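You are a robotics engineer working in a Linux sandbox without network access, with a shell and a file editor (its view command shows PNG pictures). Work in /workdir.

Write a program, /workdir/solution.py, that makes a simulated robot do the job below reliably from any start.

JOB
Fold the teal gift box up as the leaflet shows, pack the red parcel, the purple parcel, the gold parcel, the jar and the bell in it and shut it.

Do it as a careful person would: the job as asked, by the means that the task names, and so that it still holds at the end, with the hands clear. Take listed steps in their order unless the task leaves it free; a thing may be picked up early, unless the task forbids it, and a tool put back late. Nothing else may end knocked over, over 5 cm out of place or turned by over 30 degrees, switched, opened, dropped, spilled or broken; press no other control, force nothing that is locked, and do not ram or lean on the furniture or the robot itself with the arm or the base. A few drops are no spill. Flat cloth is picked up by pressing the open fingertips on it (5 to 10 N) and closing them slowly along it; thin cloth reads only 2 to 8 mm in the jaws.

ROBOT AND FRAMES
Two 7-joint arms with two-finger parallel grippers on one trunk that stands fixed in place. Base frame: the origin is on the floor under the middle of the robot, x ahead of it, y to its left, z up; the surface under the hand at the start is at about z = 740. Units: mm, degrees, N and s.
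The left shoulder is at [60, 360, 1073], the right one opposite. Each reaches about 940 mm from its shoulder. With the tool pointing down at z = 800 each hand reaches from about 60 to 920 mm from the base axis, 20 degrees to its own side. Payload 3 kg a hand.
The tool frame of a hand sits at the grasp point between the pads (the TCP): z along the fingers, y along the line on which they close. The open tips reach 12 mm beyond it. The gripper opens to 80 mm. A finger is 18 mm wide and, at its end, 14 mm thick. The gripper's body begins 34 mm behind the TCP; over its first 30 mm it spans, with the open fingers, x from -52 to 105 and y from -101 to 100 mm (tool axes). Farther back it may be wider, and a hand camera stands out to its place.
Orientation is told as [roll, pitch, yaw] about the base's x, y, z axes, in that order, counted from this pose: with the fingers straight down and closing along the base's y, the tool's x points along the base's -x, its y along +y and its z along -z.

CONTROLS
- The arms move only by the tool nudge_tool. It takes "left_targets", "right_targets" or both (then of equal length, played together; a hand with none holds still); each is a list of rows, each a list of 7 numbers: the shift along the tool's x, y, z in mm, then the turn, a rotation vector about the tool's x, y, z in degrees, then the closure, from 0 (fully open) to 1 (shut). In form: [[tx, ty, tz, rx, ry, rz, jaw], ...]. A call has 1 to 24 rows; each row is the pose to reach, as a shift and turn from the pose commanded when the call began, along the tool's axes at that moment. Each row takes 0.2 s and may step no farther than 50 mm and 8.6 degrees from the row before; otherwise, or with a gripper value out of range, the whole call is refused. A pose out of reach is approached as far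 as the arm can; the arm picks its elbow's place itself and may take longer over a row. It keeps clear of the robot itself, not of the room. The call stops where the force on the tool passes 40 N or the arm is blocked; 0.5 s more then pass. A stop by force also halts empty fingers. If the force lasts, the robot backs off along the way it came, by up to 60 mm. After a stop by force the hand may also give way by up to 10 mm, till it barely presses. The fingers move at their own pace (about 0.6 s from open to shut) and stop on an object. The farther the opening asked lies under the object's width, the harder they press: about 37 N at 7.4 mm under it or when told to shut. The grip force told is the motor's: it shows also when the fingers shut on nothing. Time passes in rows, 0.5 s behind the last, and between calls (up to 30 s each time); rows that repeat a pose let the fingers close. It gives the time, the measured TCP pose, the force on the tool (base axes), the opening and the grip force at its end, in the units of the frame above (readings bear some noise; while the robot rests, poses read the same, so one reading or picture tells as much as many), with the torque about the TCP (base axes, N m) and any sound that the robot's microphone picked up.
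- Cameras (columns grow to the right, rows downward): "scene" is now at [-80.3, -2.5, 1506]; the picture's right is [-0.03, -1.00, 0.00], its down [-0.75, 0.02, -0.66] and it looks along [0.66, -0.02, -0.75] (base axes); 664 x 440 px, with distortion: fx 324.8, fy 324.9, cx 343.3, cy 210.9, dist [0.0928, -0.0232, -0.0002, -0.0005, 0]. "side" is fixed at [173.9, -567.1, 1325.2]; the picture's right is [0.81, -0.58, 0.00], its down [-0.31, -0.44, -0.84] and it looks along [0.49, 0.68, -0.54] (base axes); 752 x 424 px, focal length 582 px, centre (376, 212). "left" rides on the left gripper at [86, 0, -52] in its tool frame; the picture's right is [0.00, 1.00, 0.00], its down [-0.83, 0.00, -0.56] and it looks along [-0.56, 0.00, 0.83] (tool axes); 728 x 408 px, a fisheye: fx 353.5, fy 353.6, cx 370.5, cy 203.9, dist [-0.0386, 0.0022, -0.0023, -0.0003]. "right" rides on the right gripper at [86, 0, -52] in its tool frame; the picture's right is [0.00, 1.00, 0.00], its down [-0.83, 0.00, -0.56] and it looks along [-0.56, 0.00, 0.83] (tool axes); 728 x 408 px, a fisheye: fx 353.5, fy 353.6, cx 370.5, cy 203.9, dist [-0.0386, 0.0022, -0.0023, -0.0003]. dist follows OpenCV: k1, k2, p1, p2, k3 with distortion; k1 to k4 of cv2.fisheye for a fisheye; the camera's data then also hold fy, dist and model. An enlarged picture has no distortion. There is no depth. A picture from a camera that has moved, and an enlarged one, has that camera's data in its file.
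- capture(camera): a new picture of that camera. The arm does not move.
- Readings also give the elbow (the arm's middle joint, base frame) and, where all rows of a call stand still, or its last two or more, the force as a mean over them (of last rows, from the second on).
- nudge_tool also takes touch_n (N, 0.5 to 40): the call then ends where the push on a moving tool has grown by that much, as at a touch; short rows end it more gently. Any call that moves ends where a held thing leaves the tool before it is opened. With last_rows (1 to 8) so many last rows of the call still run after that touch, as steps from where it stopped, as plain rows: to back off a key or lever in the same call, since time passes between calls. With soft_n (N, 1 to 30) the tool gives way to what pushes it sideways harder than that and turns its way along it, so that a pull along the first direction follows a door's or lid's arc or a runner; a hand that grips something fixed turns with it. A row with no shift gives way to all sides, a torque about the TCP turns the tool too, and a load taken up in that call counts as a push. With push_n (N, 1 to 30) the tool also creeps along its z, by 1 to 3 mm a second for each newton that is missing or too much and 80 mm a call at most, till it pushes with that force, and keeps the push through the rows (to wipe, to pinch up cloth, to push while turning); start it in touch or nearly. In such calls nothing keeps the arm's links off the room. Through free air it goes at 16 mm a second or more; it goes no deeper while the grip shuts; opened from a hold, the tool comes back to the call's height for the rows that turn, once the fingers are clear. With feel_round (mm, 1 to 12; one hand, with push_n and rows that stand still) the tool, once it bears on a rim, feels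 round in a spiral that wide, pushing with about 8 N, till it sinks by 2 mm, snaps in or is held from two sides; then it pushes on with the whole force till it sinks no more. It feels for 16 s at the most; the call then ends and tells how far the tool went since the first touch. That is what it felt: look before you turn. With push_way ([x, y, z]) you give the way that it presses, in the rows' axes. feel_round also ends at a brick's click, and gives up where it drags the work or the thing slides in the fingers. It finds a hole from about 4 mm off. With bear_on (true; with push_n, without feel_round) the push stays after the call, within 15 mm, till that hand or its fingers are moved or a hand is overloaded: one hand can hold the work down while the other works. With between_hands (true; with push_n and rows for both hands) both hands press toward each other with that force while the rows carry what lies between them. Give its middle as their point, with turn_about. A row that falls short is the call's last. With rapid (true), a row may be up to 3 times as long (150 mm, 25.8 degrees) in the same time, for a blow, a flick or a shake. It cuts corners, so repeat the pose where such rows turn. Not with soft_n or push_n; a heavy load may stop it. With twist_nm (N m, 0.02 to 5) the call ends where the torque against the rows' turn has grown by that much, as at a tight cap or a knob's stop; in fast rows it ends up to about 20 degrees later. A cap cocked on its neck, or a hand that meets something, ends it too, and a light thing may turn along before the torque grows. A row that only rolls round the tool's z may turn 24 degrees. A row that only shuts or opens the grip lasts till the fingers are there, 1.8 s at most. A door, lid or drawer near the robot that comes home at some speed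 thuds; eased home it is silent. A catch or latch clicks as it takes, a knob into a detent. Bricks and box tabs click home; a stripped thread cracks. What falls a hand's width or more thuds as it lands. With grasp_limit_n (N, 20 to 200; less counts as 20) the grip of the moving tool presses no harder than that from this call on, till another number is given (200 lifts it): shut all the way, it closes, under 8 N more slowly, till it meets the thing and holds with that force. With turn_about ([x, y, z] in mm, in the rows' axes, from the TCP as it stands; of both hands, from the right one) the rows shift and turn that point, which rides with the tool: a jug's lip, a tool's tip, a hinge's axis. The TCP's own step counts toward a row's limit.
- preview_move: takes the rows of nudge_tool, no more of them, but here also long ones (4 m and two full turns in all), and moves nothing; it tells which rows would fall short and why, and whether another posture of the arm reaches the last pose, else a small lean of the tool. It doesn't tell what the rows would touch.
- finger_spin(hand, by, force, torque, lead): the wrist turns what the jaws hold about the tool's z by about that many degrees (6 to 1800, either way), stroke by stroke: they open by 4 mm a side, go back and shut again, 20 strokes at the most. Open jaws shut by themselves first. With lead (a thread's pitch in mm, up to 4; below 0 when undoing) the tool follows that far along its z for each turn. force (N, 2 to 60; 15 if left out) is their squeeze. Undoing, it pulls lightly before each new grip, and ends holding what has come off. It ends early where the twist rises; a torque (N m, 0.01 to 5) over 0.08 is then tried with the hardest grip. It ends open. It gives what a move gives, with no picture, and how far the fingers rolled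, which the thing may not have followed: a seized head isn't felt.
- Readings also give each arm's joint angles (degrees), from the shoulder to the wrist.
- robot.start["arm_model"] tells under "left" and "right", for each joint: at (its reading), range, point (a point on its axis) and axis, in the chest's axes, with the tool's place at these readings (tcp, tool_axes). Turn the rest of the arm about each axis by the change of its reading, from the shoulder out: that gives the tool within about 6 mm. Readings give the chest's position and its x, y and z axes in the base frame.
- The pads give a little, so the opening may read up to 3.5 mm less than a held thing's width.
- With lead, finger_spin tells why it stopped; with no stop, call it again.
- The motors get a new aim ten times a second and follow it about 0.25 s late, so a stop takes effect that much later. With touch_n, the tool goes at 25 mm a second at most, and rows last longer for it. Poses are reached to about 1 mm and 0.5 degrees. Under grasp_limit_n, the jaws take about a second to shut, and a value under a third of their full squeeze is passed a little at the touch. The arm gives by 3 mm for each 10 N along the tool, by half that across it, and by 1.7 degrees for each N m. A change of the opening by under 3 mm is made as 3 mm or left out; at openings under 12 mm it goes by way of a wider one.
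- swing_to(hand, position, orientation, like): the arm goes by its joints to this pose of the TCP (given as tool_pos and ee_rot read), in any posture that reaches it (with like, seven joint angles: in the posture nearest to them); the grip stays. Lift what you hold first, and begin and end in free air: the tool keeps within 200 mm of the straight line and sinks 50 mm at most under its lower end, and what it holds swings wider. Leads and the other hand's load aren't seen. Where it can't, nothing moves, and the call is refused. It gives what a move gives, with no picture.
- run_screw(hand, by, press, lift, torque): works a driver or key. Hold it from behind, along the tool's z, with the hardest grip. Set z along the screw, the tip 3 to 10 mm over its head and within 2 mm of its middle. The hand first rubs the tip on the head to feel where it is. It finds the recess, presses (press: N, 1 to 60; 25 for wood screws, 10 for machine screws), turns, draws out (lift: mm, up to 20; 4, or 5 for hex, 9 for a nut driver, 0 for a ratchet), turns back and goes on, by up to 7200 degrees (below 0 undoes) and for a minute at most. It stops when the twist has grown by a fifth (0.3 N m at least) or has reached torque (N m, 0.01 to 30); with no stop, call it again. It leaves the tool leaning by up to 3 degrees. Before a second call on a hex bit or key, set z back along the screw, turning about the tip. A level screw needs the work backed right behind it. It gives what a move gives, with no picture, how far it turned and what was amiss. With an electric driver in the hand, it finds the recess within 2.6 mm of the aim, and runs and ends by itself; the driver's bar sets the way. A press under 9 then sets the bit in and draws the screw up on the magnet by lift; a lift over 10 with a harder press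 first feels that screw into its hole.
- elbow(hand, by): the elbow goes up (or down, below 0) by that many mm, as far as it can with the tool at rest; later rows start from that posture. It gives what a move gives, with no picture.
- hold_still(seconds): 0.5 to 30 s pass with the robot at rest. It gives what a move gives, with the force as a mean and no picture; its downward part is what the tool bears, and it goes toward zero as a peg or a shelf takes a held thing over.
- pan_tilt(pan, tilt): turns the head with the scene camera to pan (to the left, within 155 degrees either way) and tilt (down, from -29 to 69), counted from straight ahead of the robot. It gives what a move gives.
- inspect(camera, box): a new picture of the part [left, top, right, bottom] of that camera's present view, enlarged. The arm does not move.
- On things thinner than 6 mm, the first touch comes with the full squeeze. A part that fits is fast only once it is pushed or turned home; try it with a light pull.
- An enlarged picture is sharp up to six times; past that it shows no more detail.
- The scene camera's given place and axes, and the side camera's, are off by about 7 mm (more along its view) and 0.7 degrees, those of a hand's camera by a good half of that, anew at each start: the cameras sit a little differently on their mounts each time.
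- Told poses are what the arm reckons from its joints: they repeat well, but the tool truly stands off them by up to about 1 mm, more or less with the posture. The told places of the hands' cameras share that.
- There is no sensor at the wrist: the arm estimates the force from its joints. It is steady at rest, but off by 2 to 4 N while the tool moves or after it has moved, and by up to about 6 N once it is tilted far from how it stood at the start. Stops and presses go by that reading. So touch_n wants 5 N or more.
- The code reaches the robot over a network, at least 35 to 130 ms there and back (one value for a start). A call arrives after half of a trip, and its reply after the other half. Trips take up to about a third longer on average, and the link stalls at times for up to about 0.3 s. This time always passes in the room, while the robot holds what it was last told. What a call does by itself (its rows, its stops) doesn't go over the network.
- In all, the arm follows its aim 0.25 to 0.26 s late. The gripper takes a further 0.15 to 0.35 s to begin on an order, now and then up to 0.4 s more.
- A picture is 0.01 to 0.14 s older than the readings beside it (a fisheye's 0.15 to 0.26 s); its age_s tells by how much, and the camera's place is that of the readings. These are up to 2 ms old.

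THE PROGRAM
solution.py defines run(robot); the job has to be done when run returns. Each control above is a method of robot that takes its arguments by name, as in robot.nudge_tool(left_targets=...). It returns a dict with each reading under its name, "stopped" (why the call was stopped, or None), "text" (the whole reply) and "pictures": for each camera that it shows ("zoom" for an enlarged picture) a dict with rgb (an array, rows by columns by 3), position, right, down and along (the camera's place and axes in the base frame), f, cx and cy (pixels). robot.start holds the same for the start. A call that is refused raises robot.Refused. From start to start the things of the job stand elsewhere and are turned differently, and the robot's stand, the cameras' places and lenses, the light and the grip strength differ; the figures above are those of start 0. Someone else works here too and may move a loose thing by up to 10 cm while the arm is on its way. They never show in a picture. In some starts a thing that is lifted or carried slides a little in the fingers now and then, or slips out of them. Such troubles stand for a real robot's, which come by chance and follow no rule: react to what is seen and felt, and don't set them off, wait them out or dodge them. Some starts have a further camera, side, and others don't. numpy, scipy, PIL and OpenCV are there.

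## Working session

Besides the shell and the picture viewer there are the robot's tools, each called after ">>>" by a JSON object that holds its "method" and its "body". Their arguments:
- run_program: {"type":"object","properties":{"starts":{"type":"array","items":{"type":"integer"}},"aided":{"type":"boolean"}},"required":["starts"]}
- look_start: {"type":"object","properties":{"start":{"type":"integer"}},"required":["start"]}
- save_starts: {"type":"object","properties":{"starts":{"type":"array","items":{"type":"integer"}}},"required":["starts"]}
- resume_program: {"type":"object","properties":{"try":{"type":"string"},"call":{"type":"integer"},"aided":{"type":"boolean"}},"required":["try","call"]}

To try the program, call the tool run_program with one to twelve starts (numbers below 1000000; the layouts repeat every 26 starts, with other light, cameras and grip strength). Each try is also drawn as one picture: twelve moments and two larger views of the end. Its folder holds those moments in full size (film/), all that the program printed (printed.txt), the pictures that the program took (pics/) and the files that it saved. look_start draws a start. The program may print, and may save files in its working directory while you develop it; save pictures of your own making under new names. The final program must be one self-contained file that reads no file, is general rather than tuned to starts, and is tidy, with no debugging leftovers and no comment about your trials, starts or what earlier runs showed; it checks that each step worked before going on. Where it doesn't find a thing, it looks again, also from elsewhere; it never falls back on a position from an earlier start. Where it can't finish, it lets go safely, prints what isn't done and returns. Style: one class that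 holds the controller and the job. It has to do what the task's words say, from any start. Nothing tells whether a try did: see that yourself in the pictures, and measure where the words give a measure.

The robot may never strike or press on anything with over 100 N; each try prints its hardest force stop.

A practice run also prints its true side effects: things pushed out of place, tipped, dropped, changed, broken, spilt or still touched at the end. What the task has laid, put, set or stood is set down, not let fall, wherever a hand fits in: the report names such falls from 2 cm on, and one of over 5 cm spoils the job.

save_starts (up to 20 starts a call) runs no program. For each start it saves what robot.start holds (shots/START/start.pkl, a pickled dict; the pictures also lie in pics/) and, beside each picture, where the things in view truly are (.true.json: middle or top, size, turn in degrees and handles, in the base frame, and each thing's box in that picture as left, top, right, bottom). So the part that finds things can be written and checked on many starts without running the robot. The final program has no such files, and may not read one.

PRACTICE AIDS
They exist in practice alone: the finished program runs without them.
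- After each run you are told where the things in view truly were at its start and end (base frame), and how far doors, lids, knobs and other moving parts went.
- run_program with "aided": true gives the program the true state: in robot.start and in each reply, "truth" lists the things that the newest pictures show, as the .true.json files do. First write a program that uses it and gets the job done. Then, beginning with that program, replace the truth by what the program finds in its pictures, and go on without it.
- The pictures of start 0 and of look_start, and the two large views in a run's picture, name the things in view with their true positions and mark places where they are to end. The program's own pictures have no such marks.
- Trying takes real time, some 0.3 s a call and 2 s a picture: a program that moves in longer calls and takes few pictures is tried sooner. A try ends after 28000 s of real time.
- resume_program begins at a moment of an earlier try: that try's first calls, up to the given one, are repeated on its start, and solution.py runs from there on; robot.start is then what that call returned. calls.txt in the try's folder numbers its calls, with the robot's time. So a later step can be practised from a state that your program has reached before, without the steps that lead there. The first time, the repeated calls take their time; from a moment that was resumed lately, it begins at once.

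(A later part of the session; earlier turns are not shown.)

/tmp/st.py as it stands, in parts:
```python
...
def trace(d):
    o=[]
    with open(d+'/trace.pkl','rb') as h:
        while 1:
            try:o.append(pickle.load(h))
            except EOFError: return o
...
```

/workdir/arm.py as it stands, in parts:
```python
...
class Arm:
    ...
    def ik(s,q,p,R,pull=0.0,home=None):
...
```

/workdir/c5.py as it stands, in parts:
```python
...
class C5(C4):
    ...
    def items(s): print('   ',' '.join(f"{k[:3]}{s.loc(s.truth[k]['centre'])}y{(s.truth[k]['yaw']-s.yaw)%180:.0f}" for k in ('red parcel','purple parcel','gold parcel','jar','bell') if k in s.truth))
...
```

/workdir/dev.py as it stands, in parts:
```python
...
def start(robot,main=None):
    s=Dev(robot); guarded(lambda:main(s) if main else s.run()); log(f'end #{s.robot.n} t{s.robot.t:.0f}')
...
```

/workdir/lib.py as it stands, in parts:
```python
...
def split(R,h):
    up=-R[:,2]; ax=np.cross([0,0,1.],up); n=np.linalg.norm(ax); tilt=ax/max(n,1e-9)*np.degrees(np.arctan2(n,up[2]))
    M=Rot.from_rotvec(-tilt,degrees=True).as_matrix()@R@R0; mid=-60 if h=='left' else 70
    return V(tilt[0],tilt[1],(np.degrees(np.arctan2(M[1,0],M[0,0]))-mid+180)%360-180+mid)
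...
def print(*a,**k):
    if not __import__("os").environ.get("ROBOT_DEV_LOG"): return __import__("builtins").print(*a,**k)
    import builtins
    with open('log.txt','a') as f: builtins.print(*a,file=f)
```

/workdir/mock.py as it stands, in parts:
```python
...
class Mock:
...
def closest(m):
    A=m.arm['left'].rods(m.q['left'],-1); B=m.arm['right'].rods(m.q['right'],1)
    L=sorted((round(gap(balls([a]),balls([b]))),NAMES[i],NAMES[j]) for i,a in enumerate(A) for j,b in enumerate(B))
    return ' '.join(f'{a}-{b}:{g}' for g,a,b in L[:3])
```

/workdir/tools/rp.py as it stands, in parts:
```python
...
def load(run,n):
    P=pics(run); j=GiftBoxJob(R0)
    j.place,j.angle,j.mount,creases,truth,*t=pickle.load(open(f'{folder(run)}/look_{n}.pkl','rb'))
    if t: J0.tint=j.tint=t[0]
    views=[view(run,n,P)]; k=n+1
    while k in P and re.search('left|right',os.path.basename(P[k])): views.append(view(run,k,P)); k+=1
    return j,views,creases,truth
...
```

```bash
cd /workdir; echo == 22; W=200 ./f 98_22 208 218; echo == 16; W=200 ./f 98_16 126 138;  W=200 ./f 98_16 155 163; sed -n '1016p;1151p;1562p' final.py; cat f
```

```text
== 22
#208 t330 roll_front:1098 R(32 -61 50) F(1 -1 5) w37.4 g0 WT91 IW10 FW91 LB89 BW0 RF102 LS92 RS92 LID-0
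#209 t331 roll_front:1102 R(32 -61 49) F(1 -0 7) w37.4 g0 WT94 IW10 FW91 LB89 BW0 RF100 LS92 RS92 LID-0
#210 t332 roll_front:1102 R(32 -61 48) F(2 1 11) w37.8 g1 WT94 IW12 FW91 LB89 BW0 RF100 LS92 RS92 LID-0
#211 t332 roll_front:1102 R(32 -60 48) F(3 1 15) w37.7 g1 WT94 IW15 FW91 LB89 BW0 RF99 LS92 RS92 LID-0
#212 t334 roll_front:1105 R(33 -60 52) F(1 1 2) w37.4 g0 WT90 IW7 FW90 LB89 BW0 RF90 LS92 RS92 LID-0
#213 t335 roll_front:1102 R(32 -60 42) F(3 1 8) w37.7 g1 WT99 IW21 FW91 LB89 BW0 RF90 LS92 RS92 LID-0
#214 t335 roll_front:1102 R(32 -58 39) F(2 2 8) w37.7 g1 WT99 IW28 FW91 LB89 BW0 RF90 LS92 RS92 LID-0
#215 t336 roll_front:1102 R(33 -58 35) F(0 6 2) w38.4 g3 IW34 WT99 FW91 LB89 BW0 RF90 RS92 LS92 LID-0
#216 t337 fold_front:1151 L(-50 82 16) F(-1 -2 1) w79.4 g0 IW30 WT98 FW90 LB89 BW-0 RF90 RS92 LS92 LID0
 #216 fold_front:1151 STOP row 2 (left hand): the force on the tool passed its limit at 40 N (the readings are from after the stop)
#217 t340 back_off:642 L(-57 82 136) F(-0 -2 -0) w79.4 g0 IW30 WT98 FW90 RF90 RS92 LB89 LF90 RB89 BW0
#218 t342 back_off:642 R(43 -57 153) F(1 0 -1) w45.4 g0 IW14 LB89 WT57 FW52 RF88 BW0 LS92 RS92 LID-0
#218 t342 fold_front 
== 16
#129 t178 push_side:995 R(108 -20 39) F(9 -1 4) w0.0 g17 RS137 LS50 RF-5 BW0 LB0 RB-5 FW0 LF-0 WT-0
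#130 t180 push_side:998 R(101 -19 31) F(19 -4 18) w0.0 g17 RS149 RF-33 LS50 BW0 RB-33 LB0 FW0 LF-0 WT-0
#131 t188 push_side:999 L(-58 17 16) F(-3 -3 21) w49.6 g0 R(99 -19 27) F(9 1 7) w0.0 g17 RS158 RF-71 LS50 RB-71 BW0 LB0 FW0 LF-0 WT-0
#132 t191 push_side:1000 R(145 -20 119) F(1 -1 -1) w0.0 g17 LS50 BW0 RS94 LB0 RF-39 FW0 LF-0 RB-39 WT-0
#133 t195 fold_ear:1016 R(120 -68 36) F(0 -1 1) w55.8 g0 RF113 RS91 LS50 BW0 LB0 FW-0 WT0 LF-0 IW-0
#134 t196 fold_ear:1018 R(116 -44 37) F(2 -2 1) w17.1 g1 RF158 RS88 LS50 BW0 LB0 FW-0 RB-39 LF-0 WT0
#135 t198 fold_ear:1020 L(-57 17 16) F(-3 -2 21) w49.6 g0 R(116 -44 37) F(1 -2 1) w17.1 g0 RF158 RS88 LS50 BW0 LB0 FW-0 RB-39 LF-0 WT0
#136 t200 fold_ear:1021 R(117 -90 96) F(0 -1 0) w56.1 g0 RF88 LS50 BW0 LB0 RS85 FW-0 LF-0 WT0 IW-0
#137 t203 fold_ear:1016 R(205 95 44) F(1 0 2) w56.2 g0 RB-39 LS50 BW0 LB0 FW0 RS85 RW1 LF-0 WT0
 #137 fold_ear:1016 STOP row 10 (right hand): the force on the tool passed its limit at 40 N (the readings are from after the stop)
#138 t206 back_off:642 L(-65 17 135) F(1 -0 -1) w57.8 g0 RB-39 RS85 RW1 LS50 LB0 BW0 LF-0 FW0 RF88
#157 t234 hold_down:973 L(-56 16 16) F(1 -5 21) w49.6 g0 LS50 BW0 LB0 RS85 FW0 LF-0 RB-39 WT0 RF88
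 #158 conf (472 260 -89) d(0 1 -0) sh0.38 err(0.2 -0.9 -0.3) 
#162 t237 fold_ear:1016 R(203 94 44) F(1 -1 0) w55.8 g0 RB-39 LS50 BW0 LB0 RS85 FW0 RW1 LF-0 WT0
 #162 fold_ear:1016 STOP row 7 (right hand): the force on the tool passed its limit at 40 N (the readings are from after the stop)
#163 t240 back_off:642 L(-64 16 136) F(2 -1 -0) w57.8 g0 RB-39 RS85 RW1 LS50 LB0 BW0 LF-0 FW0 RF88
        self.go(side, raised(pose(-60, 56, 9), 70), pose(-60, 56, 9),
        self.rise(-1, 100)
        both(*[(slope, 89, -3) for slope in range(130, 149, 3)], (148, 89, 4), (148, 89, 13),
#!/bin/bash
# ./f run_start from to [keep joints]: per-call log
d=$(ls -d /workdir/runs/$(printf %03d ${1%_*})_start${1#*_}); awk -v a=$2 -v b=$3 '{n=substr($1,2)+0} /^ *#/ && n>=a && n<=b' $d/full.txt | { if [ -z "$4" ]; then sed 's/ q([^)]*)//g'; else cat; fi; } | sed 's/  */ /g; s/stopped in //; s/; the commanded.*//' | cut -c1-${W:-130}
```

```bash
cd /workdir; sed -n 1,60p runs/098_start16/log.txt | cut -c1-150; python - <<'E'
import pickle
f=open('/workdir/runs/098_start22/trace.pkl','rb')
try:
  while 1:
    n,tag,name,k,r=pickle.load(f)
    if 196<=n<=217 and 'left_tool_pos' in r: print(n,tag,r['left_tool_pos'],r['left_wrist_force'],r['left_moment'],r['left_joint angles'],r['right_wrist_force'])
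    if n==216: print(r['text'][:900])
except EOFError: pass
E
```

```text
#0 t0 prepare 
#11 t14 lift_side -1
  #13 look (493 214 -5) d(-0 -0 0) sh0.70 err(-1.0 -0.6 0.4) 
  place (470 272 -90) margin 16 edge 360
  #18 look (492 215 -5) d(-1 0 0) sh0.51 err(-1.5 -0.4 0.4) LS3/0
#20 t25 rock 1 -1
  #22 conf (493 215 -5) d(0 0 -0) sh0.54 err(-1.4 -0.3 0.4) 
  #34 look (500 216 -4) d(-0 1 0) sh0.52 err(-2.7 -0.7 -0.2) LS17/15
#36 t54 prise 1 -1
  #38 conf (500 216 -4) d(0 0 -0) sh0.53 err(-2.5 -0.5 -0.3) 
  #48 look (487 216 -4) d(4 -0 0) sh0.55 err(-2.5 -0.0 0.2) LS52/51
#50 t68 lift_side 1
  #54 look (488 216 -4) d(1 0 0) sh0.76 err(-1.2 0.1 0.3) LS52/51
  place (470 272 -90) margin 15 edge 360
#58 set_elbow:620 REFUSED it found no way there; nothing moved
  #60 look (487 216 -4) d(-0 -0 0) sh0.59 err(-1.5 0.0 0.4) LS53/51
  #63 conf (487 216 -4) d(-0 -0 -0) sh0.65 err(-1.5 -0.2 0.4) 
  #71 look (469 262 -89) d(5 -1 1) sh0.84 err(-0.4 -2.0 0.1) LS51/51
  stay (469 262 -89) margin 4 edge 360
  #76 look (468 262 -89) d(-0 -1 0) sh0.67 err(-0.5 -3.0 0.2) RS-2/1
#78 t109 rock 1 1
  #80 conf (469 263 -89) d(-0 1 0) sh0.67 err(-0.6 -2.4 0.2) 
  #92 look (469 273 -89) d(-3 1 -0) sh0.65 err(-0.3 -3.3 0.0) RS11/15
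#94 t137 prise 1 1
  #96 conf (470 273 -89) d(-0 1 0) sh0.68 err(-0.4 -2.5 0.1) 
  #106 look (469 260 -89) d(-5 0 -0) sh0.65 err(-1.0 -2.9 -0.4) RS51/52
#108 t152 fold_side 1
  #111 look (470 259 -89) d(1 1 0) sh0.75 err(-0.4 -2.0 -0.2) LS50/50 RS52/52
  stay (470 259 -89) margin 4 edge 360
  #117 look (471 259 -89) d(0 1 -0) sh0.54 err(-0.1 -1.2 -0.3) RS52/52
  #121 conf (471 259 -89) d(-0 0 0) sh0.46 err(-0.2 -0.8 -0.3) 
  #125 conf (472 259 -89) d(0 1 0) sh0.39 err(0.0 -0.4 -0.2) 
  #137 fold_ear:1016 STOP stopped in row 10 (right hand): the force on the tool passed its limit at 40 N (the readings are from after the stop); the c
!! fold_side: stopped in row 10 (right hand): the force on the tool passed its limit at 40 N (the readings are from after the stop); the commanded pos
#139 t208 fold_side 1
  #143 look (471 260 -89) d(-1 0 0) sh0.74 err(-0.2 -1.9 -0.2) LS49/50
  stay (471 260 -89) margin 2 edge 360
  #149 look (471 260 -89) d(0 0 -0) sh0.54 err(-0.0 -1.9 -0.3) RS86/85 RF91/88 RB-38/-39
  #153 conf (472 260 -89) d(-0 1 -0) sh0.41 err(-0.1 -1.1 -0.4) 
  #158 conf (472 260 -89) d(0 1 -0) sh0.38 err(0.2 -0.9 -0.3) 
  #162 fold_ear:1016 STOP stopped in row 7 (right hand): the force on the tool passed its limit at 40 N (the readings are from after the stop); the co
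!! fold_side: stopped in row 7 (right hand): the force on the tool passed its limit at 40 N (the readings are from after the stop); the commanded pose
#164 t242 fold_side 1
  #168 look (471 260 -89) d(-0 -0 -0) sh0.70 err(-0.4 -2.0 -0.3) LS49/50
  stay (471 260 -89) margin 3 edge 360
  #174 look (471 260 -89) d(0 0 0) sh0.55 err(-0.2 -1.8 -0.3) RS85/85 RF91/88 RB-38/-39
  #178 conf (472 260 -89) d(0 1 -0) sh0.41 err(-0.1 -1.3 -0.3) 
  #183 conf (472 260 -89) d(0 1 -0) sh0.40 err(0.1 -0.8 -0.4) 
  #196 look (472 262 -89) d(-2 1 -0) sh0.59 err(-0.3 -1.9 -0.3) RS93/92 RF91/88 RB89/89
#198 t290 fold_side -1
  #202 look (472 262 -89) d(-0 -0 0) sh0.72 err(-0.3 -2.0 -0.3) LS50/50
  stay (472 262 -89) margin 5 edge 360
  #208 look (472 262 -89) d(0 0 -0) sh0.60 err(0.1 -1.8 -0.3) LS48/50
  #212 conf (473 262 -89) d(0 1 0) sh0.55 err(0.1 -0.7 -0.2) 
  #216 conf (474 262 -89) d(-0 2 0) sh0.50 err(-0.3 -1.3 -0.2) 
  #236 look (473 260 -89) d(2 1 0) sh0.60 err(-0.6 -2.7 0.1) LS93/92 LB90/89 LF92/88
#238 t363 fold_front 
  #243 look (474 260 -89) d(-0 0 0) sh0.65 err(-1.1 -2.5 0.1) 
  stay (474 260 -89) margin 4 edge 360
  #249 look (473 260 -89) d(0 -0 0) sh0.62 err(-0.8 -2.6 0.1) FW-1/0
196 hold_down:973 [576.0, 230.0, 756.0] [-7.7, 4.0, 21.0] [0.27, -0.12, -0.1] [-39.3, 47.8, 45.2, 125.3, -52.7, 28.2, -46.1] [0.1, -0.7, -0.1]
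200 raise_front:1069 [576.2, 230.0, 756.0] [-8.1, 3.0, 21.7] [0.27, -0.12, -0.06] [-39.3, 47.8, 45.1, 125.3, -52.7, 28.2, -46.1] [-1.1, -2.3, 0.9]
201 raise_front:1071 [577.5, 229.4, 756.4] [-3.7, 2.6, 20.0] [0.06, 0.0, 0.2] [-39.2, 47.9, 45.0, 125.1, -52.6, 28.0, -45.7] [-1.4, -0.7, 0.4]
202 raise_front:1072 [577.5, 229.4, 756.4] [-3.8, 2.6, 20.2] [0.05, 0.0, 0.19] [-39.2, 47.8, 45.1, 125.1, -52.6, 28.0, -45.8] [1.1, -0.7, 0.3]
207 roll_front:1094 [577.6, 229.3, 756.4] [-3.7, 2.8, 20.5] [0.08, 0.04, 0.16] [-39.2, 47.9, 45.1, 125.1, -52.6, 28.1, -45.9] [-2.7, -1.9, -2.5]
208 roll_front:1098 [578.2, 229.6, 755.9] [-1.7, 2.3, 19.3] [0.11, -0.06, 0.29] [-39.1, 47.9, 45.0, 125.0, -52.6, 28.0, -45.7] [-0.6, -0.9, 4.9]
209 roll_front:1102 [578.2, 229.6, 755.9] [-1.9, 2.3, 19.7] [0.11, -0.05, 0.27] [-39.1, 47.9, 45.0, 125.0, -52.6, 28.0, -45.7] [-0.5, -0.5, 7.0]
210 roll_front:1102 [578.2, 229.6, 755.9] [-1.0, 1.8, 18.6] [0.09, -0.02, 0.31] [-39.1, 47.9, 45.0, 125.0, -52.6, 28.0, -45.7] [1.0, -2.5, 10.8]
211 roll_front:1102 [578.2, 229.6, 755.9] [-1.3, 2.5, 18.7] [0.1, -0.07, 0.28] [-39.1, 47.9, 45.0, 125.0, -52.6, 28.0, -45.7] [0.5, -3.4, 14.7]
212 roll_front:1105 [578.2, 229.6, 755.9] [-1.7, 2.1, 19.4] [0.11, -0.04, 0.26] [-39.1, 47.9, 45.0, 125.0, -52.6, 28.0, -45.7] [1.2, -1.3, 2.3]
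213 roll_front:1102 [578.2, 229.6, 755.9] [-2.6, 2.7, 20.5] [0.12, -0.09, 0.24] [-39.1, 47.9, 45.0, 125.0, -52.6, 28.0, -45.8] [1.4, -2.9, 7.9]
214 roll_front:1102 [578.2, 229.6, 755.9] [-2.0, 2.8, 19.4] [0.13, -0.04, 0.22] [-39.1, 47.9, 45.0, 125.0, -52.6, 28.0, -45.8] [2.0, -1.6, 7.5]
215 roll_front:1102 [578.2, 229.6, 755.9] [-1.9, 1.4, 19.9] [0.1, -0.05, 0.24] [-39.1, 47.9, 45.0, 125.0, -52.6, 28.0, -45.8] [5.9, -0.1, 2.5]
216 fold_front:1151 [577.9, 229.7, 756.5] [-2.2, 1.5, 0.6] [-0.09, -0.13, -0.07] [-39.2, 47.7, 45.1, 125.2, -52.5, 28.1, -45.8] [1.5, -1.2, 1.1]
time_s: 337.0
left_tool_pos: [577.9, 229.7, 756.5]
left_ee_rot: [-0.1, -9.7, -90.0]
left_wrist_force: [-2.2, 1.5, 0.6]
left_moment: [-0.09, -0.13, -0.07]
left_gripper_width: 79.4
left_grip_force: 0.1
left_joint angles: [-39.2, 47.7, 45.1, 125.2, -52.5, 28.1, -45.8]
left_elbow: [309.0, 487.0, 1243.1]
right_tool_pos: [439.2, 148.4, 777.1]
right_ee_rot: [-0.7, -14.2, 89.6]
right_wrist_force: [1.5, -1.2, 1.1]
right_moment: [-0.02, 0.01, -0.04]
right_gripper_width: 37.9
right_grip_force: 1.4
right_joint angles: [5.6, 54.2, 45.2, 110.2, -58.4, 28.2, -3.2]
right_elbow: [343.0, -272.7, 1211.0]
left joints allow a turn about the tool's z of: [170.0, -210.0]
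chest position: [0.1, 0.0, 1073.0]
chest axes: [[1.0, 0.0, 0.0], [0.0, 1.0, 0.0], [0.0, 0.0, 1.0]]
head pan, tilt: [-1.8, 47.1]
stops so far: 1, the hardest at 40 N
stopped in row 2 (left hand): the force on the tool passed its limit at 40 N (
217 back_off:642 [577.8, 237.0, 875.6] [-1.5, 0.4, -0.5] [-0.13, -0.23, -0.01] [-55.4, 36.3, 65.0, 130.2, -38.6, 38.4, -53.9] [1.3, -0.7, 1.7]
```

```bash
cd /workdir; export OMP_NUM_THREADS=1 OPENBLAS_NUM_THREADS=1; cat arm.py | head -70; cat > /tmp/gap.py <<'E'
import sys; sys.path.insert(0,'/workdir')
from mock import *
import glob
def trace(run):
    f=open(run+'/trace.pkl','rb'); L=[]
    try:
        while 1: L.append(pickle.load(f))
    except EOFError: pass
    return L
if __name__=='__main__':
  for run in sorted(glob.glob('/workdir/runs/098_start*')):
    L=trace(run); st=[x for x in L if x[1].startswith('roll_front')]
    if not st: continue
    n,tag,name,k,r=st[-1]; m=Mock(0,state=r,quiet=True); o=closest(m)
    out=[]
    for up in (15,30,45,60,80):
        p,R=m.cmd['left']; m.q['left'],e=m.arm['left'].ik(m.q['left'],p+[0,0,up],R); out.append(closest(m).split()[0])
    print(run[-9:],o,'|',*out)
E
python /tmp/gap.py
```

```text
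from lib import *
class Arm:
    def __init__(s,m,chest):
        s.at=np.radians(m['at']); s.rng=np.radians(m['range']); s.pt=np.array(m['point'])+chest; s.ax=np.array(m['axis']); s.ax/=np.linalg.norm(s.ax,axis=1)[:,None]
        s.tcp=np.array(m['tcp'])+chest; s.R=Rot.from_matrix(np.array(m['tool_axes']).T).as_matrix()
        s.K=[np.array([[0,-a[2],a[1]],[a[2],0,-a[0]],[-a[1],a[0],0]]) for a in s.ax]
    def fk(s,q):
        R=np.eye(3); t=np.zeros(3); P=[]; A=[]
        for i in range(7):
            P.append(R@s.pt[i]+t); A.append(R@s.ax[i]); d=q[i]-s.at[i]; K=s.K[i]
            Ri=np.eye(3)+np.sin(d)*K+(1-np.cos(d))*K@K
            t=t+R@(s.pt[i]-Ri@s.pt[i]); R=R@Ri
        return R@s.tcp+t,R@s.R,np.array(P),np.array(A)
    def ik(s,q,p,R,pull=0.0,home=None):
        q=q.copy()
        for it in range(60):
            t,Rt,P,A=s.fk(q)
            e=np.r_[(p-t)/1000,Rot.from_matrix(R@Rt.T).as_rotvec()*0.3]
            n=np.linalg.norm(e)
            if n<3e-4: break
            J=np.vstack([np.cross(A,t-P).T/1000,A.T*0.3]); e*=min(1,0.04/n)
            Ji=J.T@np.linalg.inv(J@J.T+1e-4*np.eye(6))
            dq=Ji@e
            for _ in range(2):
                stuck=((q<=s.rng[:,0]+1e-6)&(dq<0))|((q>=s.rng[:,1]-1e-6)&(dq>0))
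                if not stuck.any(): break
                J=J*~stuck; dq=J.T@np.linalg.solve(J@J.T+1e-3*np.eye(6),e)
            if pull: dq+=(np.eye(7)-Ji@J)@(home-q)*pull*min(1,n/0.04)
            q=np.clip(q+dq,s.rng[:,0],s.rng[:,1])
        return q,n*1000
    def rods(s,q,inward):
        t,R,P,A=s.fk(q); W=P[4]; f=A[4]*np.sign(A[4]@(W-P[3])); sd=A[5]*inward; z=R[:,2]; x=R[:,0]; y=R[:,1]
        return [(P[0],P[2],65),(P[3]-55*A[3],P[3]+55*A[3],60),(W-350*f,W-190*f,58),(W-180*f+55*sd,W+95*sd,38),(W-5*sd,W+80*sd,52),(W,t-207*z,52),
                (t-250*z,t-150*z,47),(t-128*z-55*y,t-128*z+55*y,42),(t-62*z-78*y,t-62*z+78*y,30),(t-92*z-75*y,t-92*z+75*y,33),
                (t-60*z+90*x,t-100*z+30*x,22),(t-60*z-36*x,t-60*z-36*x,25),(t-10*z-48*y,t-10*z+48*y,20)]
def balls(rods):
    C=[];r=[]
    for a,b,q in rods:
        n=int(np.linalg.norm(b-a)/25)+2; C.append(np.linspace(a,b,n)); r+=[q]*n
    return np.vstack(C),np.array(r)
def gap(A,B):
    return (np.linalg.norm(A[0][:,None]-B[0][None],axis=2)-A[1][:,None]-B[1][None]).min()
start1018 wrist-flange:41 bar-flange:42 black-body1:43 | bar-link:41 wrist-link:40 wrist-link:41 wrist-link:44 wrist-link:49
start1029 wrist-flange:42 bar-flange:43 black-body1:44 | black-body1:41 body1-black:41 body1-black:43 wrist-link:46 fingers-body1:51
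8_start11 black-body1:44 body2-black:45 body1-black:46 | black-body1:42 body1-black:42 body1-black:44 body1-black:47 fingers-body1:51
8_start12 wrist-flange:37 bar-flange:38 bar-link:40 | bar-link:37 bar-link:37 bar-link:38 wrist-link:40 wrist-link:46
8_start15 wrist-flange:41 bar-flange:42 black-body1:43 | black-body1:41 body1-black:41 body1-black:43 wrist-link:46 fingers-body1:51
8_start16 black-body1:44 body2-black:45 body1-black:46 | black-body1:41 body1-black:41 body1-black:43 black-body2:47 fingers-body1:51
98_start2 black-body1:44 body1-black:45 body2-black:45 | black-body1:42 body1-black:42 body1-black:44 black-body2:48 fingers-body1:51
8_start20 bar-flange:36 wrist-flange:36 bar-link:38 | bar-link:38 bar-link:39 wrist-link:41 wrist-link:45 fingers-body1:52
8_start22 black-body1:42 body1-black:44 body2-black:44 | black-body1:41 body1-black:42 body1-black:44 black-body2:47 fingers-body1:50
98_start5 black-body1:43 body1-black:45 body2-black:45 | black-body1:41 body1-black:41 body1-black:43 black-body2:47 fingers-body1:51
98_start7 bar-flange:38 wrist-flange:38 bar-link:40 | bar-link:38 bar-link:39 wrist-link:41 wrist-link:45 wrist-link:51
```

```bash
cd /workdir; python - <<'E'
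import pickle,numpy as np
f=open('/workdir/runs/098_start22/trace.pkl','rb')
try:
  while 1:
    n,tag,name,k,r=pickle.load(f)
    if n in(215,216): print(n,{a:np.round(b,1).tolist() for a,b in k.items()}); print(r['text'][780:1800])
    if n==216: print([(t['name'],t['centre']) for t in r['truth']][:3])
except EOFError: pass
E
sed -n '/#188/,/#240/p' runs/098_start22/log.txt | cut -c1-140; grep -n "fold_ear\|hold_down" runs/098_start16/full.txt | sed -n '1,3p' >/dev/null; grep " see " runs/098_start16/full.txt | sed -n '16,30p'
```

```text
215 {'right_targets': [[0.7, 0.1, 2.7, -2.6, -0.0, 0.7, 0.5]]}
t: [-1.8, 47.1]
216 {'left_targets': [[-5.3, 0.0, -30.1, -0.0, -0.0, 0.0, 0.0], [-10.6, 0.0, -60.3, -0.0, -0.0, 0.0, 0.0], [-15.9, 0.0, -90.4, -0.0, -0.0, 0.0, 0.0]]}
7.1]
stops so far: 1, the hardest at 40 N
stopped in row 2 (left hand): the force on the tool passed its limit at 40 N (the readings are from after the stop); the commanded pose is now the measured one
  #113 see red parcel scene off3 (560 -42 111) err (-0 -1) 1
  #113 see purple parcel scene off2 (629 -192 134) err (-0 3) 3
  #113 see gold parcel scene off0 (670 -62 178) err (0 3) 1
  #113 see jar scene off0 (418 -86 72) err (2 1) -79
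  #113 see bell scene off0 (768 -149 -31) err (-3 3) 78
  #145 see red parcel scene off3 (560 -39 114) err (-1 2) 4
  #145 see purple parcel scene off1 (628 -193 134) err (-1 2) 3
  #145 see gold parcel scene off1 (670 -63 178) err (-0 2) 1
  #145 see jar scene off0 (418 -86 71) err (2 1) -80
  #145 see bell scene off0 (769 -149 -15) err (-2 3) -86
  #170 see red parcel scene off2 (561 -40 112) err (-0 1) 2
  #170 see purple parcel scene off1 (627 -193 133) err (-2 2) 2
  #170 see gold parcel scene off0 (670 -63 178) err (-0 2) 1
  #170 see jar scene off1 (419 -87 69) err (3 0) -82
  #170 see bell scene off0 (769 -149 -31) err (-2 3) 78Traceback (most recent call last):
  File "<stdin>", line 7, in <module>
KeyError: 'centre'
```

```bash
cd /workdir; W=190 ./f 98_20 486 510; echo; W=190 ./f 98_2 452 472 | grep -v "^ #"; sed -n '/#445/,$p' runs/098_start20/log.txt | cut -c1-140
```

```text
#486 t774 tip_lid:1536 R(-51 -103 38) F(-0 1 1) w79.5 g0 LF90 FW89 WT82 IW97 LS92 RF90 LB90 RS92 BW39
#487 t777 tip_lid:1537 L(-75 236 108) F(1 2 2) w0.0 g25 LF90 FW89 WT82 IW97 FL60 LW52 LID0 LS92 RF90
 #488 conf (641 206 -90) d(1 -1 -0) sh0.03 err(-1.3 1.2 -0.3) 
#495 t780 tip_lid:1539 R(-50 -90 38) F(0 -3 -0) w79.5 g0 LF90 WT82 FW89 IW97 FL60 LW52 LID0 LS92 RF90
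#496 t784 tip_lid:1541 L(-75 -5 139) F(-1 1 2) w0.0 g25 LF90 WT82 FW89 IW97 LW52 FL59 LID47 LS92 LB90
#497 t787 tip_lid:1542 L(-75 -4 139) F(-1 1 2) w0.0 g26 R(-50 -90 38) F(-0 -3 -0) w79.5 g0 LF90 WT82 FW89 IW97 LW52 FL59 LID47 LS92 LB90
#498 t788 tip_lid:1543 L(-75 15 157) F(1 -2 2) w0.0 g26 LF90 WT82 FW89 IW97 LW52 FL59 LID36 LS92 LB90
#499 t792 tip_lid:1544 R(240 40 172) F(-1 -0 0) w79.5 g0 LW52 FL59 LID36 RW52 LS92 LB90 WT82 LF90 BW90
 #500 look (641 206 -90) d(2 -1 0) sh0.55 err(0.4 -0.1 -0.0) LID37/36
#503 t795 tip_lid:1550 R(110 12 124) F(-0 0 2) w79.5 g0 RW52 LW52 FL59 LID37 RS92 RB90 RF90 LS92 LB90
#504 t797 tip_lid:1551 L(-200 70 232) F(2 -1 0) w79.5 g0 RW52 RS92 LID37 RB90 FL59 RF90 WT82 LW52 BW90
#505 t800 tip_lid:1553 L(-110 13 124) F(1 0 -0) w79.5 g1 LW52 RW52 LS92 RS92 LID37 LB90 RB90 FL59 LF90
#506 t802 enter_wings:1560 L(-88 7 119) F(-7 0 -0) w79.9 g2 R(87 8 119) F(7 -2 1) w79.9 g1 LW85 RW103 LID39 FL59 LS92 RS92 LB90 RB90 LF90
#507 t804 enter_wings:1562 L(-92 -10 102) F(-2 -1 2) w79.9 g1 R(89 -10 102) F(3 -2 1) w79.9 g1 LW84 RW100 LS90 LID43 RS92 RB90 LB90 FL59 LF90
 #507 enter_wings:1562 STOP row 8 (left hand): the force on the tool passed its limit at 40 N (the readings are from after the stop)
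#508 t807 back_off:642 L(-113 -6 216) F(0 -2 -2) w79.5 g0 RW88 RS92 LID38 RB90 FL59 RF90 LW52 BW90 WT82
#509 t809 back_off:642 R(110 -5 216) F(0 -2 1) w79.5 g0 RW57 LW52 FL59 LID22 LS90 RB89 LB90 RS92 LF90
#509 t809 shut 
#510 t812 station:719 L(-190 101 291) F(-1 -1 0) w79.5 g0 R(150 -130 152) F(-1 1 1) w79.5 g0 RF90 RS92 LW52 RW57 WT82 RB89 IW97 FW89 FL59

#452 t668 tip_lid:1536 R(-50 -103 38) F(-0 -1 0) w79.7 g0 LF90 FW89 WT82 IW97 LS92 RF90 LB89 RS92 BW40
#453 t670 tip_lid:1537 L(-75 235 110) F(2 -0 -0) w0.0 g23 LF90 FW89 WT82 IW97 FL60 LW52 LID1 LS92 RF90
#461 t673 tip_lid:1539 R(-50 -89 38) F(0 -2 -1) w79.7 g0 LF90 WT82 FW89 IW97 FL60 LW52 LID1 LS92 RF90
#462 t677 tip_lid:1541 L(-75 -5 139) F(1 2 1) w0.0 g22 LF90 WT82 FW89 IW97 LW52 FL59 LID47 LS92 LB90
#463 t680 tip_lid:1542 L(-75 -4 139) F(2 2 0) w0.0 g22 R(-50 -89 38) F(-0 -4 -2) w79.7 g0 LF90 WT82 FW89 IW97 LW52 FL59 LID47 LS92 LB90
#464 t681 tip_lid:1543 L(-76 14 157) F(3 -0 2) w0.0 g23 LF90 WT82 FW89 IW97 LW52 FL59 LID36 LS92 LB90
#465 t684 tip_lid:1544 R(241 39 172) F(-0 -1 -1) w79.7 g0 LW52 FL59 LID36 RW52 LS92 LB90 WT82 LF90 BW90
#469 t687 tip_lid:1550 R(110 12 124) F(1 -1 -0) w79.9 g1 RW53 LW52 FL59 LID36 RS92 RB90 RF90 LS92 LB90
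#470 t690 tip_lid:1551 L(-201 70 232) F(-1 -0 -0) w79.9 g0 RW52 RS92 LID36 RB90 FL59 RF90 WT82 BW90 LW52
#471 t692 tip_lid:1553 L(-111 12 124) F(-1 1 -0) w80.1 g0 LW52 RW52 LS92 RS92 LID37 RB90 LB90 FL59 LF90
#472 t694 enter_wings:1560 L(-86 7 120) F(-4 -0 -1) w80.1 g0 R(86 7 120) F(6 -2 -0) w80.1 g1 LW91 RW100 LID38 FL59 LS92 RS92 RB90 LB90 LF90
```

```bash
cd /workdir; cat > /tmp/wing.py <<'E'
import sys,glob,pickle,numpy as np
sys.path.insert(0,'/tmp'); from gap import trace
np.set_printoptions(precision=1,suppress=True,linewidth=200)
for run in sorted(glob.glob(f'/workdir/runs/{sys.argv[1]}_start*')):
    L=trace(run); T={}; out=[]; prev=None
    for n,tag,name,k,r in L:
        for t in r.get('truth') or []: T[t['name'].replace('teal gift box ','')]=t
        if tag.startswith('tip_lid') and name=='nudge_tool': prev=(T['teal gift box']['centre'][:2],T['teal gift box']['yaw']); first=True
        if tag.startswith('enter_wings') and first:
            first=False; b=T['teal gift box']; c=np.array(b['centre'][:2]); y=np.radians(b['yaw']); Rz=np.array([[np.cos(y),-np.sin(y)],[np.sin(y),np.cos(y)]])
            l,rr=[(np.array(r[h+'_tool_pos'][:2])-c)@Rz for h in('left','right')]
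            lid=(np.array(T['lid']['centre'][:2])-c)@Rz if 'centre' in T['lid'] else T['lid'].keys()
            print(run[-9:],'L',l,'R',rr,'mid',round((l[0]+rr[0])/2,1),'LW %.0f RW %.0f'%(T['left lid wing']['now'],T['right lid wing']['now']),'slid',(c-prev[0])@Rz,round(b['yaw']-prev[1],1),'F',np.array(r['left_wrist_force']),np.array(r['right_wrist_force']),lid)
E
python /tmp/wing.py 098
```

```text
start1018 L [-86.8   8. ] R [85.2  9.1] mid -0.8 LW 94 RW 97 slid [-0. -1.] 0.0 F [3.1 4.9 1.2] [-0.5 -7.9  3.1] [ 0. 32.]
start1029 L [-90.3  10. ] R [82.4 11.9] mid -4.0 LW 88 RW 101 slid [ 2. -3.] 0.0 F [ 0.6  4.6 -2.4] [-0.4 -8.1 -1. ] [ 0. 34.]
8_start11 L [-90.2   9.5] R [83.  10.8] mid -3.6 LW 89 RW 100 slid [ 3. -1.] 0.0 F [ 1.2  4.6 -0.3] [-0.5 -5.5 -0.1] [ 0. 34.]
8_start12 L [-87.    9.1] R [83.1 12.6] mid -1.9 LW 94 RW 100 slid [ 0. -2.] -1.0 F [ 0.3  5.5 -4.2] [ 1.1 -3.9  3.4] [-0.6 34. ]
8_start15 L [-85.7   7.8] R [86.1  8.2] mid 0.2 LW 95 RW 95 slid [-0. -2.] 0.0 F [-0.3  6.   2.4] [-0.4 -4.5 -1.3] [ 0. 33.]
8_start16 L [-88.4   8.3] R [83.7  9.1] mid -2.3 LW 91 RW 101 slid [ 1.9 -2.1] 0.0 F [-0.5  4.3  0.3] [-0.7 -9.   0.3] [ 0.2 33. ]
98_start2 L [-88.5  10.1] R [83.8 12. ] mid -2.4 LW 91 RW 100 slid [ 1. -2.] 0.0 F [-0.5  3.9 -0.9] [-2.2 -6.2 -0.1] [ 0. 34.]
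8_start20 L [-92.2   7.8] R [82.   8.5] mid -5.1 LW 85 RW 103 slid [ 5. -1.] 0.0 F [ 0.2  6.7 -0.3] [-1.9 -6.8  1.1] [ 0. 32.]
8_start20 L [-92.2   9. ] R [80.1 12.1] mid -6.0 LW 85 RW 107 slid [ 6.  -1.9] -1.0 F [ 0.4  5.8 -0.6] [-0.9 -6.   2.3] [ 0.4 33. ]
8_start22 L [-85.5   9. ] R [86.9  8.1] mid 0.7 LW 96 RW 95 slid [-2. -1.] 1.0 F [-1.8  8.1 -1.2] [ 1.5 -5.7 -0.2] [ 0.6 32. ]
98_start5 L [-88.7   9.4] R [82.7 10.4] mid -3.0 LW 89 RW 101 slid [ 3. -2.] 0.0 F [ 0.7  4.8 -3.9] [-3.7 -6.8  1.8] [ 0. 33.]
98_start7 L [-89.7   7.4] R [83.8  9.9] mid -2.9 LW 90 RW 100 slid [ 2. -1.] 0.0 F [-0.8  8.9 -1.7] [ 0.4 -7.6  2.1] [ 0. 33.]
```

```bash
cd /workdir; sed -n '/lift_side 1/,/fold_side 1/p' runs/098_start7/log.txt | cut -c1-120; W=120 ./f 98_7 76 108 | grep -v "^ #"; echo; sed -n '/lift_side 1/,/fold_side 1/p' runs/098_start12/log.txt | cut -c1-120; W=130 ./f 98_12 88 98 j| grep -v "^ #"
```

```text
#43 t64 lift_side 1
  #46 look (655 214 -27) d(0 -0 -0) sh0.85 err(-1.8 -0.4 -0.2) LS60/58
  place (577 200 -90) margin 19 edge 517
  #50 look (655 215 -27) d(-0 0 0) sh0.60 err(-2.0 -0.3 -0.0) LS61/58
  #53 conf (655 215 -27) d(0 0 -0) sh0.56 err(-1.7 -0.3 -0.3) 
  #62 look (578 195 -90) d(0 0 0) sh0.72 err(-0.7 -0.4 0.3) LS57/58
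  stay (578 195 -90) margin 16 edge 517
  #67 look (578 195 -90) d(-0 0 0) sh0.54 err(-0.9 -0.2 0.5) RS-0/1
#69 t108 rock 1 1
  #71 conf (578 195 -89) d(-0 -0 0) sh0.56 err(-1.0 -0.3 0.5) 
!! rock: the side's edge is not between the fingers
  #81 look (579 206 -90) d(-11 2 -0) sh0.54 err(-1.2 -0.6 0.3) RS-0/0
#83 t125 rock 1 1
  #85 conf (579 206 -90) d(0 -0 0) sh0.56 err(-1.2 -0.7 0.4) 
  #93 rock:905 STOP stopped in row 7 (right hand): the force on the tool passed its limit at 40 N (the readings are from
!! rock: stopped in row 7 (right hand): the force on the tool passed its limit at 40 N (the readings are from after the 
  #96 look (583 225 -90) d(-19 3 -0) sh0.54 err(-1.2 -0.4 -0.1) RS0/0
#98 t146 rock 1 1
  #100 conf (582 225 -90) d(-0 -0 0) sh0.53 err(-1.3 -0.5 -0.1) 
  #112 look (586 238 -91) d(-5 3 -1) sh0.50 err(-1.1 -0.4 0.3) RS14/15
#114 t167 prise 1 1
  #116 conf (585 238 -91) d(-0 -0 0) sh0.52 err(-1.4 -0.7 0.4) 
  #126 look (585 226 -92) d(-6 -1 -1) sh0.48 err(-1.3 -1.1 0.4) RS56/56
#128 t181 fold_side 1
#76 t117 rock:898 R(142 1 15) F(5 -7 22) w43.2 g12 RS0 RB0 RF0 FW0 BW0 WT-0 RW0 IW-0 LID-0
#77 t119 rock:902 R(143 1 15) F(7 -6 24) w40.9 g13 RS0 RB0 RF0 FW0 BW0 WT-0 RW0 IW-0 LID-0
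#78 t120 rock:902 R(140 2 15) F(1 -4 21) w34.8 g1 RS-0 RB0 RF0 FW0 BW0 RW0 WT0 IW-0 LID-0
#79 t123 back_off:642 R(143 -0 124) F(0 -1 1) w42.9 g0 RS0 RF0 RB0 FW0 BW-0 RW0 WT0 IW-0 LID-0
#80 t125 station:719 R(135 0 117) F(1 -1 2) w53.9 g0 RS0 RF0 RB0 FW0 BW-0 WT0 RW0 IW-0 LID-0
#83 t125 rock 1 1
#84 t127 rock:890 R(147 0 41) F(-0 -2 0) w51.0 g0 RS0 RB0 RF0 FW0 BW-0 WT0 RW0 IW-0 LID-0
#88 t130 rock:892 R(146 1 15) F(3 -3 13) w50.5 g0 RS0 RB0 RF0 BW0 FW0 WT-0 RW0 IW-0 LID-0
#89 t132 rock:896 R(143 1 15) F(1 -1 1) w43.5 g0 RS0 RB0 RF0 FW-0 BW0 WT-0 RW0 IW-0 LID-0
#90 t133 rock:898 R(142 1 15) F(8 -6 22) w43.2 g12 RS0 RB0 RF0 FW-0 BW0 WT-0 RW0 IW-0 LID-0
#91 t135 rock:902 R(142 2 15) F(4 -7 22) w39.4 g10 RS0 RB0 RF0 BW0 FW0 RW0 WT-0 IW-0 LID-0
#92 t140 rock:902 R(142 2 15) F(5 -5 22) w38.6 g17 RS0 RB0 RF0 BW0 FW0 RW0 WT-0 IW-0 LID-0
#93 t142 rock:905 R(138 4 21) F(1 -1 3) w44.9 g5 RS0 RB0 RF0 BW0 FW0 RW0 WT-0 IW-0 LID-0
#94 t145 back_off:642 R(129 3 139) F(1 -1 0) w52.8 g0 RS0 RB0 RF0 FW0 BW0 RW0 WT-0 IW-0 LID-0
#95 t146 station:719 R(135 0 118) F(0 -1 0) w52.8 g0 RS0 RF0 RB0 FW0 BW0 RW0 WT-0 IW-0 LID-0
#98 t146 rock 1 1
#99 t148 rock:890 R(146 0 41) F(0 -0 1) w49.9 g0 RS0 RB0 RF0 FW0 BW0 WT-0 RW0 IW-0 LID-0
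#103 t151 rock:892 R(145 1 15) F(3 -5 13) w49.6 g0 RS0 RB0 RF0 FW0 BW0 WT-0 RW0 IW-0 LID-0
#104 t152 rock:896 R(143 -0 15) F(0 -1 1) w43.8 g0 RS0 RB0 RF0 FW0 BW0 WT-0 RW0 IW-0 LID-0
#105 t154 rock:898 R(142 2 15) F(6 -6 23) w43.2 g12 RS0 RB0 RF0 FW0 BW0 WT-0 RW0 IW-0 LID-0
#106 t156 rock:902 R(141 2 15) F(4 -4 21) w39.1 g9 RS-0 RB1 RF0 FW0 BW0 WT-0 RW0 IW-0 LID-0
#107 t157 rock:902 R(142 2 15) F(7 -5 21) w38.0 g17 RS0 RB1 RF0 FW0 BW0 WT-0 RW0 IW-0 LID-0
#108 t160 rock:905 R(129 3 28) F(8 -4 22) w36.0 g9 RS35 RB1 RF0 FW0 BW0 WT-0 RW0 IW-0 LID-0

#44 t65 lift_side 1
  #47 look (592 322 14) d(-1 0 -0) sh0.74 err(-1.7 0.5 -0.5) LS52/53
  place (473 320 -90) margin 15 edge 413
  #52 look (593 322 15) d(1 -0 0) sh0.58 err(-1.1 0.3 -0.4) LS53/53
  #55 conf (593 322 15) d(-0 0 0) sh0.57 err(-1.3 0.3 -0.3) 
  #64 look (472 313 -90) d(2 -1 0) sh0.74 err(-2.0 -1.0 -0.7) LS53/53
  stay (472 313 -90) margin 8 edge 413
  #69 look (472 313 -90) d(0 0 -0) sh0.70 err(-1.8 -0.9 -0.7) RS-2/1
#71 t112 rock 1 1
  #73 conf (471 313 -90) d(-0 -1 0) sh0.62 err(-1.9 -1.5 -0.7) 
  #84 look (474 321 -90) d(0 2 -0) sh0.67 err(-1.6 -1.4 -0.8) RS13/16
#86 t135 prise 1 1
  #88 conf (473 321 -90) d(-0 -0 0) sh0.68 err(-1.7 -1.9 -0.8) 
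  #94 prise:935 STOP  short by 2.0 mm and 3.0 degrees)
  #96 prise:937 STOP  short by 3.0 mm and 3.0 degrees)
!! prise: a pose is out of reach
  #97 back_off:642 STOP  short by 7.0 mm and 0.0 degrees)
  #99 look (475 312 -91) d(8 2 -1) sh0.66 err(-2.3 -0.9 -0.0) RS50/52
#101 t152 fold_side 1
#91 t140 prise:926 R(150 -0 17) F(0 0 1) w28.2 g0 q(14 57 39 99 -47 34 76) RS13 RF0 RB0 FW0 BW-0 WT-0 RW0 IW-0 LID0
#92 t141 prise:929 R(152 1 21) F(-0 -1 9) w16.8 g25 q(14 56 39 100 -47 33 77) RS19 RF0 RB0 FW0 BW0 RW0 WT-0 IW-0 LID0
#93 t143 prise:930 R(152 -0 45) F(-0 -0 0) w6.5 g25 q(18 54 39 95 -43 47 76) RS56 RF0 RB0 FW-0 BW-0 WT-0 RW0 IW-0 LID0
#94 t146 prise:935 R(131 -0 49) F(0 1 2) w5.2 g26 q(52 82 24 27 -41 106 64) RS98 RF0 RB0 FW-0 BW-0 WT-0 IW-0 RW0 LID0
#95 t147 prise:936 L(-219 7 310) F(0 0 -1) w79.8 g0 q(-22 -14 -1 137 -0 57 -23) R(131 -0 49) F(-0 1 2) w5.2 g25 q(52 82 24 27 -41 
#96 t149 prise:937 R(132 -1 48) F(1 0 -1) w64.2 g0 q(53 82 24 26 -41 107 64) RS52 RF0 RB0 FW-0 BW-0 WT-0 IW-0 RW0 LID0
#97 t150 back_off:642 R(130 -1 59) F(2 1 -1) w72.2 g0 q(54 82 21 26 -39 107 63) RS52 RF0 RB0 FW-0 BW-0 WT-0 IW-0 RW0 LID0
#98 t152 station:719 R(135 -1 118) F(-1 2 1) w54.2 g0 q(16 49 45 93 -41 55 75) RS52 RF0 RB0 FW-0 BW-0 WT-0 IW-0 RW0 LID0
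```

```bash
cd /workdir; sed -n '/lift_side 1/,/STOP/p' runs/098_start13/log.txt | cut -c1-120; W=170 ./f 98_13 133 172 j| grep -v "^ #" | grep " L(" | cut -c1-100; python - <<'E'
import pickle
s=pickle.load(open('/workdir/shots/13/start.pkl','rb')); print(s['arm_model']['left']['range'])
import sys; sys.path.insert(0,'/tmp'); from gap import trace
for n,tag,name,k,r in trace('/workdir/runs/098_start13'):
    if n==161: print(r['text'][-700:], r['left_tool_pos'])
E
```

```text
#43 t58 lift_side 1
  #47 look (394 177 20) d(1 1 -0) sh0.67 err(1.8 -0.3 -0.1) LS76/58
  place (312 112 -90) margin -16 edge 207
  #64 look (394 177 20) d(0 -0 -0) sh0.68 err(1.8 -0.4 -0.1) LS76/58
  place (317 112 -90) margin 12 edge 207
  #68 look (391 175 20) d(-3 -1 0) sh0.47 err(-1.1 -1.4 -0.1) LS60/58
  #71 conf (391 176 19) d(0 1 -0) sh0.44 err(-0.9 -0.4 -0.5) 
  #81 look (318 107 -90) d(0 1 0) sh0.92 err(-1.0 1.0 -0.7) LS58/58
  stay (318 107 -90) margin 6 edge 207
  #85 look (318 107 -90) d(-0 -0 0) sh0.72 err(-1.0 0.8 -0.5) RS2/1
#86 t131 rock 1 1
  #88 conf (318 107 -89) d(0 0 0) sh0.73 err(-1.0 0.8 -0.5) 
  #98 look (318 115 -90) d(-0 0 -0) sh0.66 err(-1.1 0.8 0.1) RS12/16
#99 t155 prise 1 1
  #101 conf (318 115 -90) d(0 0 -0) sh0.80 err(-1.0 0.9 0.0) 
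  #110 look (318 99 -91) d(-2 1 -1) sh0.68 err(-1.2 0.4 0.2) RS56/59
#111 t168 fold_side 1
  #114 look (319 99 -91) d(0 0 -0) sh0.90 err(-0.8 0.6 0.1) LS57/58 RS59/59
  place (312 120 -90) margin 15 edge 207
  #118 look (318 99 -91) d(-0 -0 0) sh0.66 err(-1.0 0.3 0.2) RS56/59
  #121 conf (318 99 -91) d(0 0 0) sh0.70 err(-0.9 0.5 0.2) 
  #129 look (312 125 -91) d(-0 -1 -1) sh0.91 err(-1.5 0.9 -0.6) LS57/58 RS59/59
  stay (312 125 -91) margin 16 edge 207
#133 set_elbow:620 REFUSED it found no way there; nothing moved
  #135 look (312 125 -91) d(0 0 0) sh0.73 err(-1.2 0.9 -0.5) RS58/59
  #139 conf (312 125 -91) d(0 -0 -0) sh0.65 err(-1.1 0.9 -0.6) 
  #143 conf (312 125 -91) d(0 -0 -0) sh0.62 err(-1.2 0.9 -0.5) 
  #161 fold_side:1050 STOP  short by 15.0 mm and 0.0 degrees)
#134 t210 set_elbow:620 L(-77 10 122) F(1 1 1) w50.0 g0 q(76 -23 -65 174 -38 17 -41) LS57 RS59 LB0 R
#138 t212 hold_down:971 L(-56 16 68) F(1 -1 2) w50.0 g0 q(141 -11 -119 171 -14 -0 -55) LS57 BW0 RS59
#142 t216 hold_down:973 L(-56 16 16) F(-0 1 29) w50.0 g0 q(156 -29 -148 155 -98 5 12) LS57 BW0 LB0 R
#148 t230 push_side:999 L(-57 16 16) F(-3 1 29) w50.0 g0 q(156 -29 -148 155 -98 5 12) R(100 -20 27) 
#152 t242 fold_ear:1020 L(-57 16 16) F(-1 1 30) w50.0 g0 q(156 -29 -148 155 -98 5 12) R(115 -44 36) 
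#156 t252 fold_ear:1020 L(-57 16 16) F(-1 1 29) w50.0 g0 q(156 -29 -148 155 -98 5 12) R(115 44 36) F
#159 t258 push_side:999 L(-59 16 16) F(-10 0 30) w50.0 g0 q(156 -29 -148 155 -98 5 11) R(132 -21 49)
#161 t261 fold_side:1050 L(-56 16 61) F(1 0 0) w50.0 g0 q(137 -20 -127 164 -68 6 -15) LS57 RS92 BW0 
#162 t262 back_off:642 L(-56 16 62) F(1 0 0) w58.0 g0 q(136 -19 -126 165 -67 6 -16) LS57 RS92 BW0 LB
#164 t266 park:629 L(-56 16 62) F(1 0 0) w58.0 g0 q(136 -19 -126 165 -67 6 -16) R(145 -20 239) F(-2 
#165 t267 back_off:642 L(-56 16 62) F(1 0 1) w65.9 g0 q(136 -19 -126 165 -67 6 -16) LS57 BW0 LB0 FW0
#167 t270 park:629 L(-56 16 62) F(1 0 1) w65.9 g0 q(136 -19 -126 165 -67 6 -16) R(145 -20 359) F(-1 
#168 t272 back_off:642 L(-56 16 62) F(1 0 1) w73.9 g0 q(136 -19 -126 165 -67 6 -16) LS57 BW0 LB0 FW0
#169 t273 park:629 L(-56 16 62) F(1 0 0) w73.9 g0 q(136 -19 -126 165 -67 6 -16) R(145 -20 359) F(-1 
#170 t275 back_off:642 L(-56 16 62) F(1 0 1) w80.0 g0 q(136 -19 -126 165 -67 6 -16) LS57 BW0 LB0 FW0
#171 t276 park:629 L(-56 16 62) F(1 0 1) w80.0 g0 q(136 -19 -126 165 -67 6 -16) R(145 -20 359) F(-1 
#172 t277 back_off:642 L(-56 16 62) F(1 0 0) w80.0 g0 q(136 -19 -126 165 -67 6 -16) LS57 BW0 LB0 FW0
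[[-164.0, 164.0], [-99.0, 99.0], [-164.0, 164.0], [6.0, 174.0], [-164.0, 164.0], [-33.0, 179.0], [-209.0, 119.0]]
164.4, -67.6, 6.1, -15.0]
left_elbow: [215.9, 415.9, 1354.0]
left hand out of reach, approached as far as the arm can: row 2 (row 2: the arm would meet the robot's body; short by 15.0 mm and 0.0 degrees)
right_tool_pos: [290.2, -20.0, 858.9]
right_ee_rot: [0.1, 0.0, -0.6]
right_wrist_force: [-0.2, 1.0, 0.0]
right_moment: [-0.4, 0.11, 0.0]
right_gripper_width: 0.0
right_grip_force: 20.6
right_joint angles: [39.5, 2.3, 16.1, 154.4, -1.5, 23.3, 57.6]
right_elbow: [116.2, -283.8, 1386.1]
left joints allow a turn about the tool's z of: [180.0, -10.0]
chest position: [0.1, -0.2, 1072.9]
chest axes: [[1.0, 0.0001, -0.0002], [-0.0001, 1.0, 0.0001], [0.0002, -0.0001, 1.0]]
head pan, tilt: [8.5, 57.9] [328.7, 181.0, 800.6]
```

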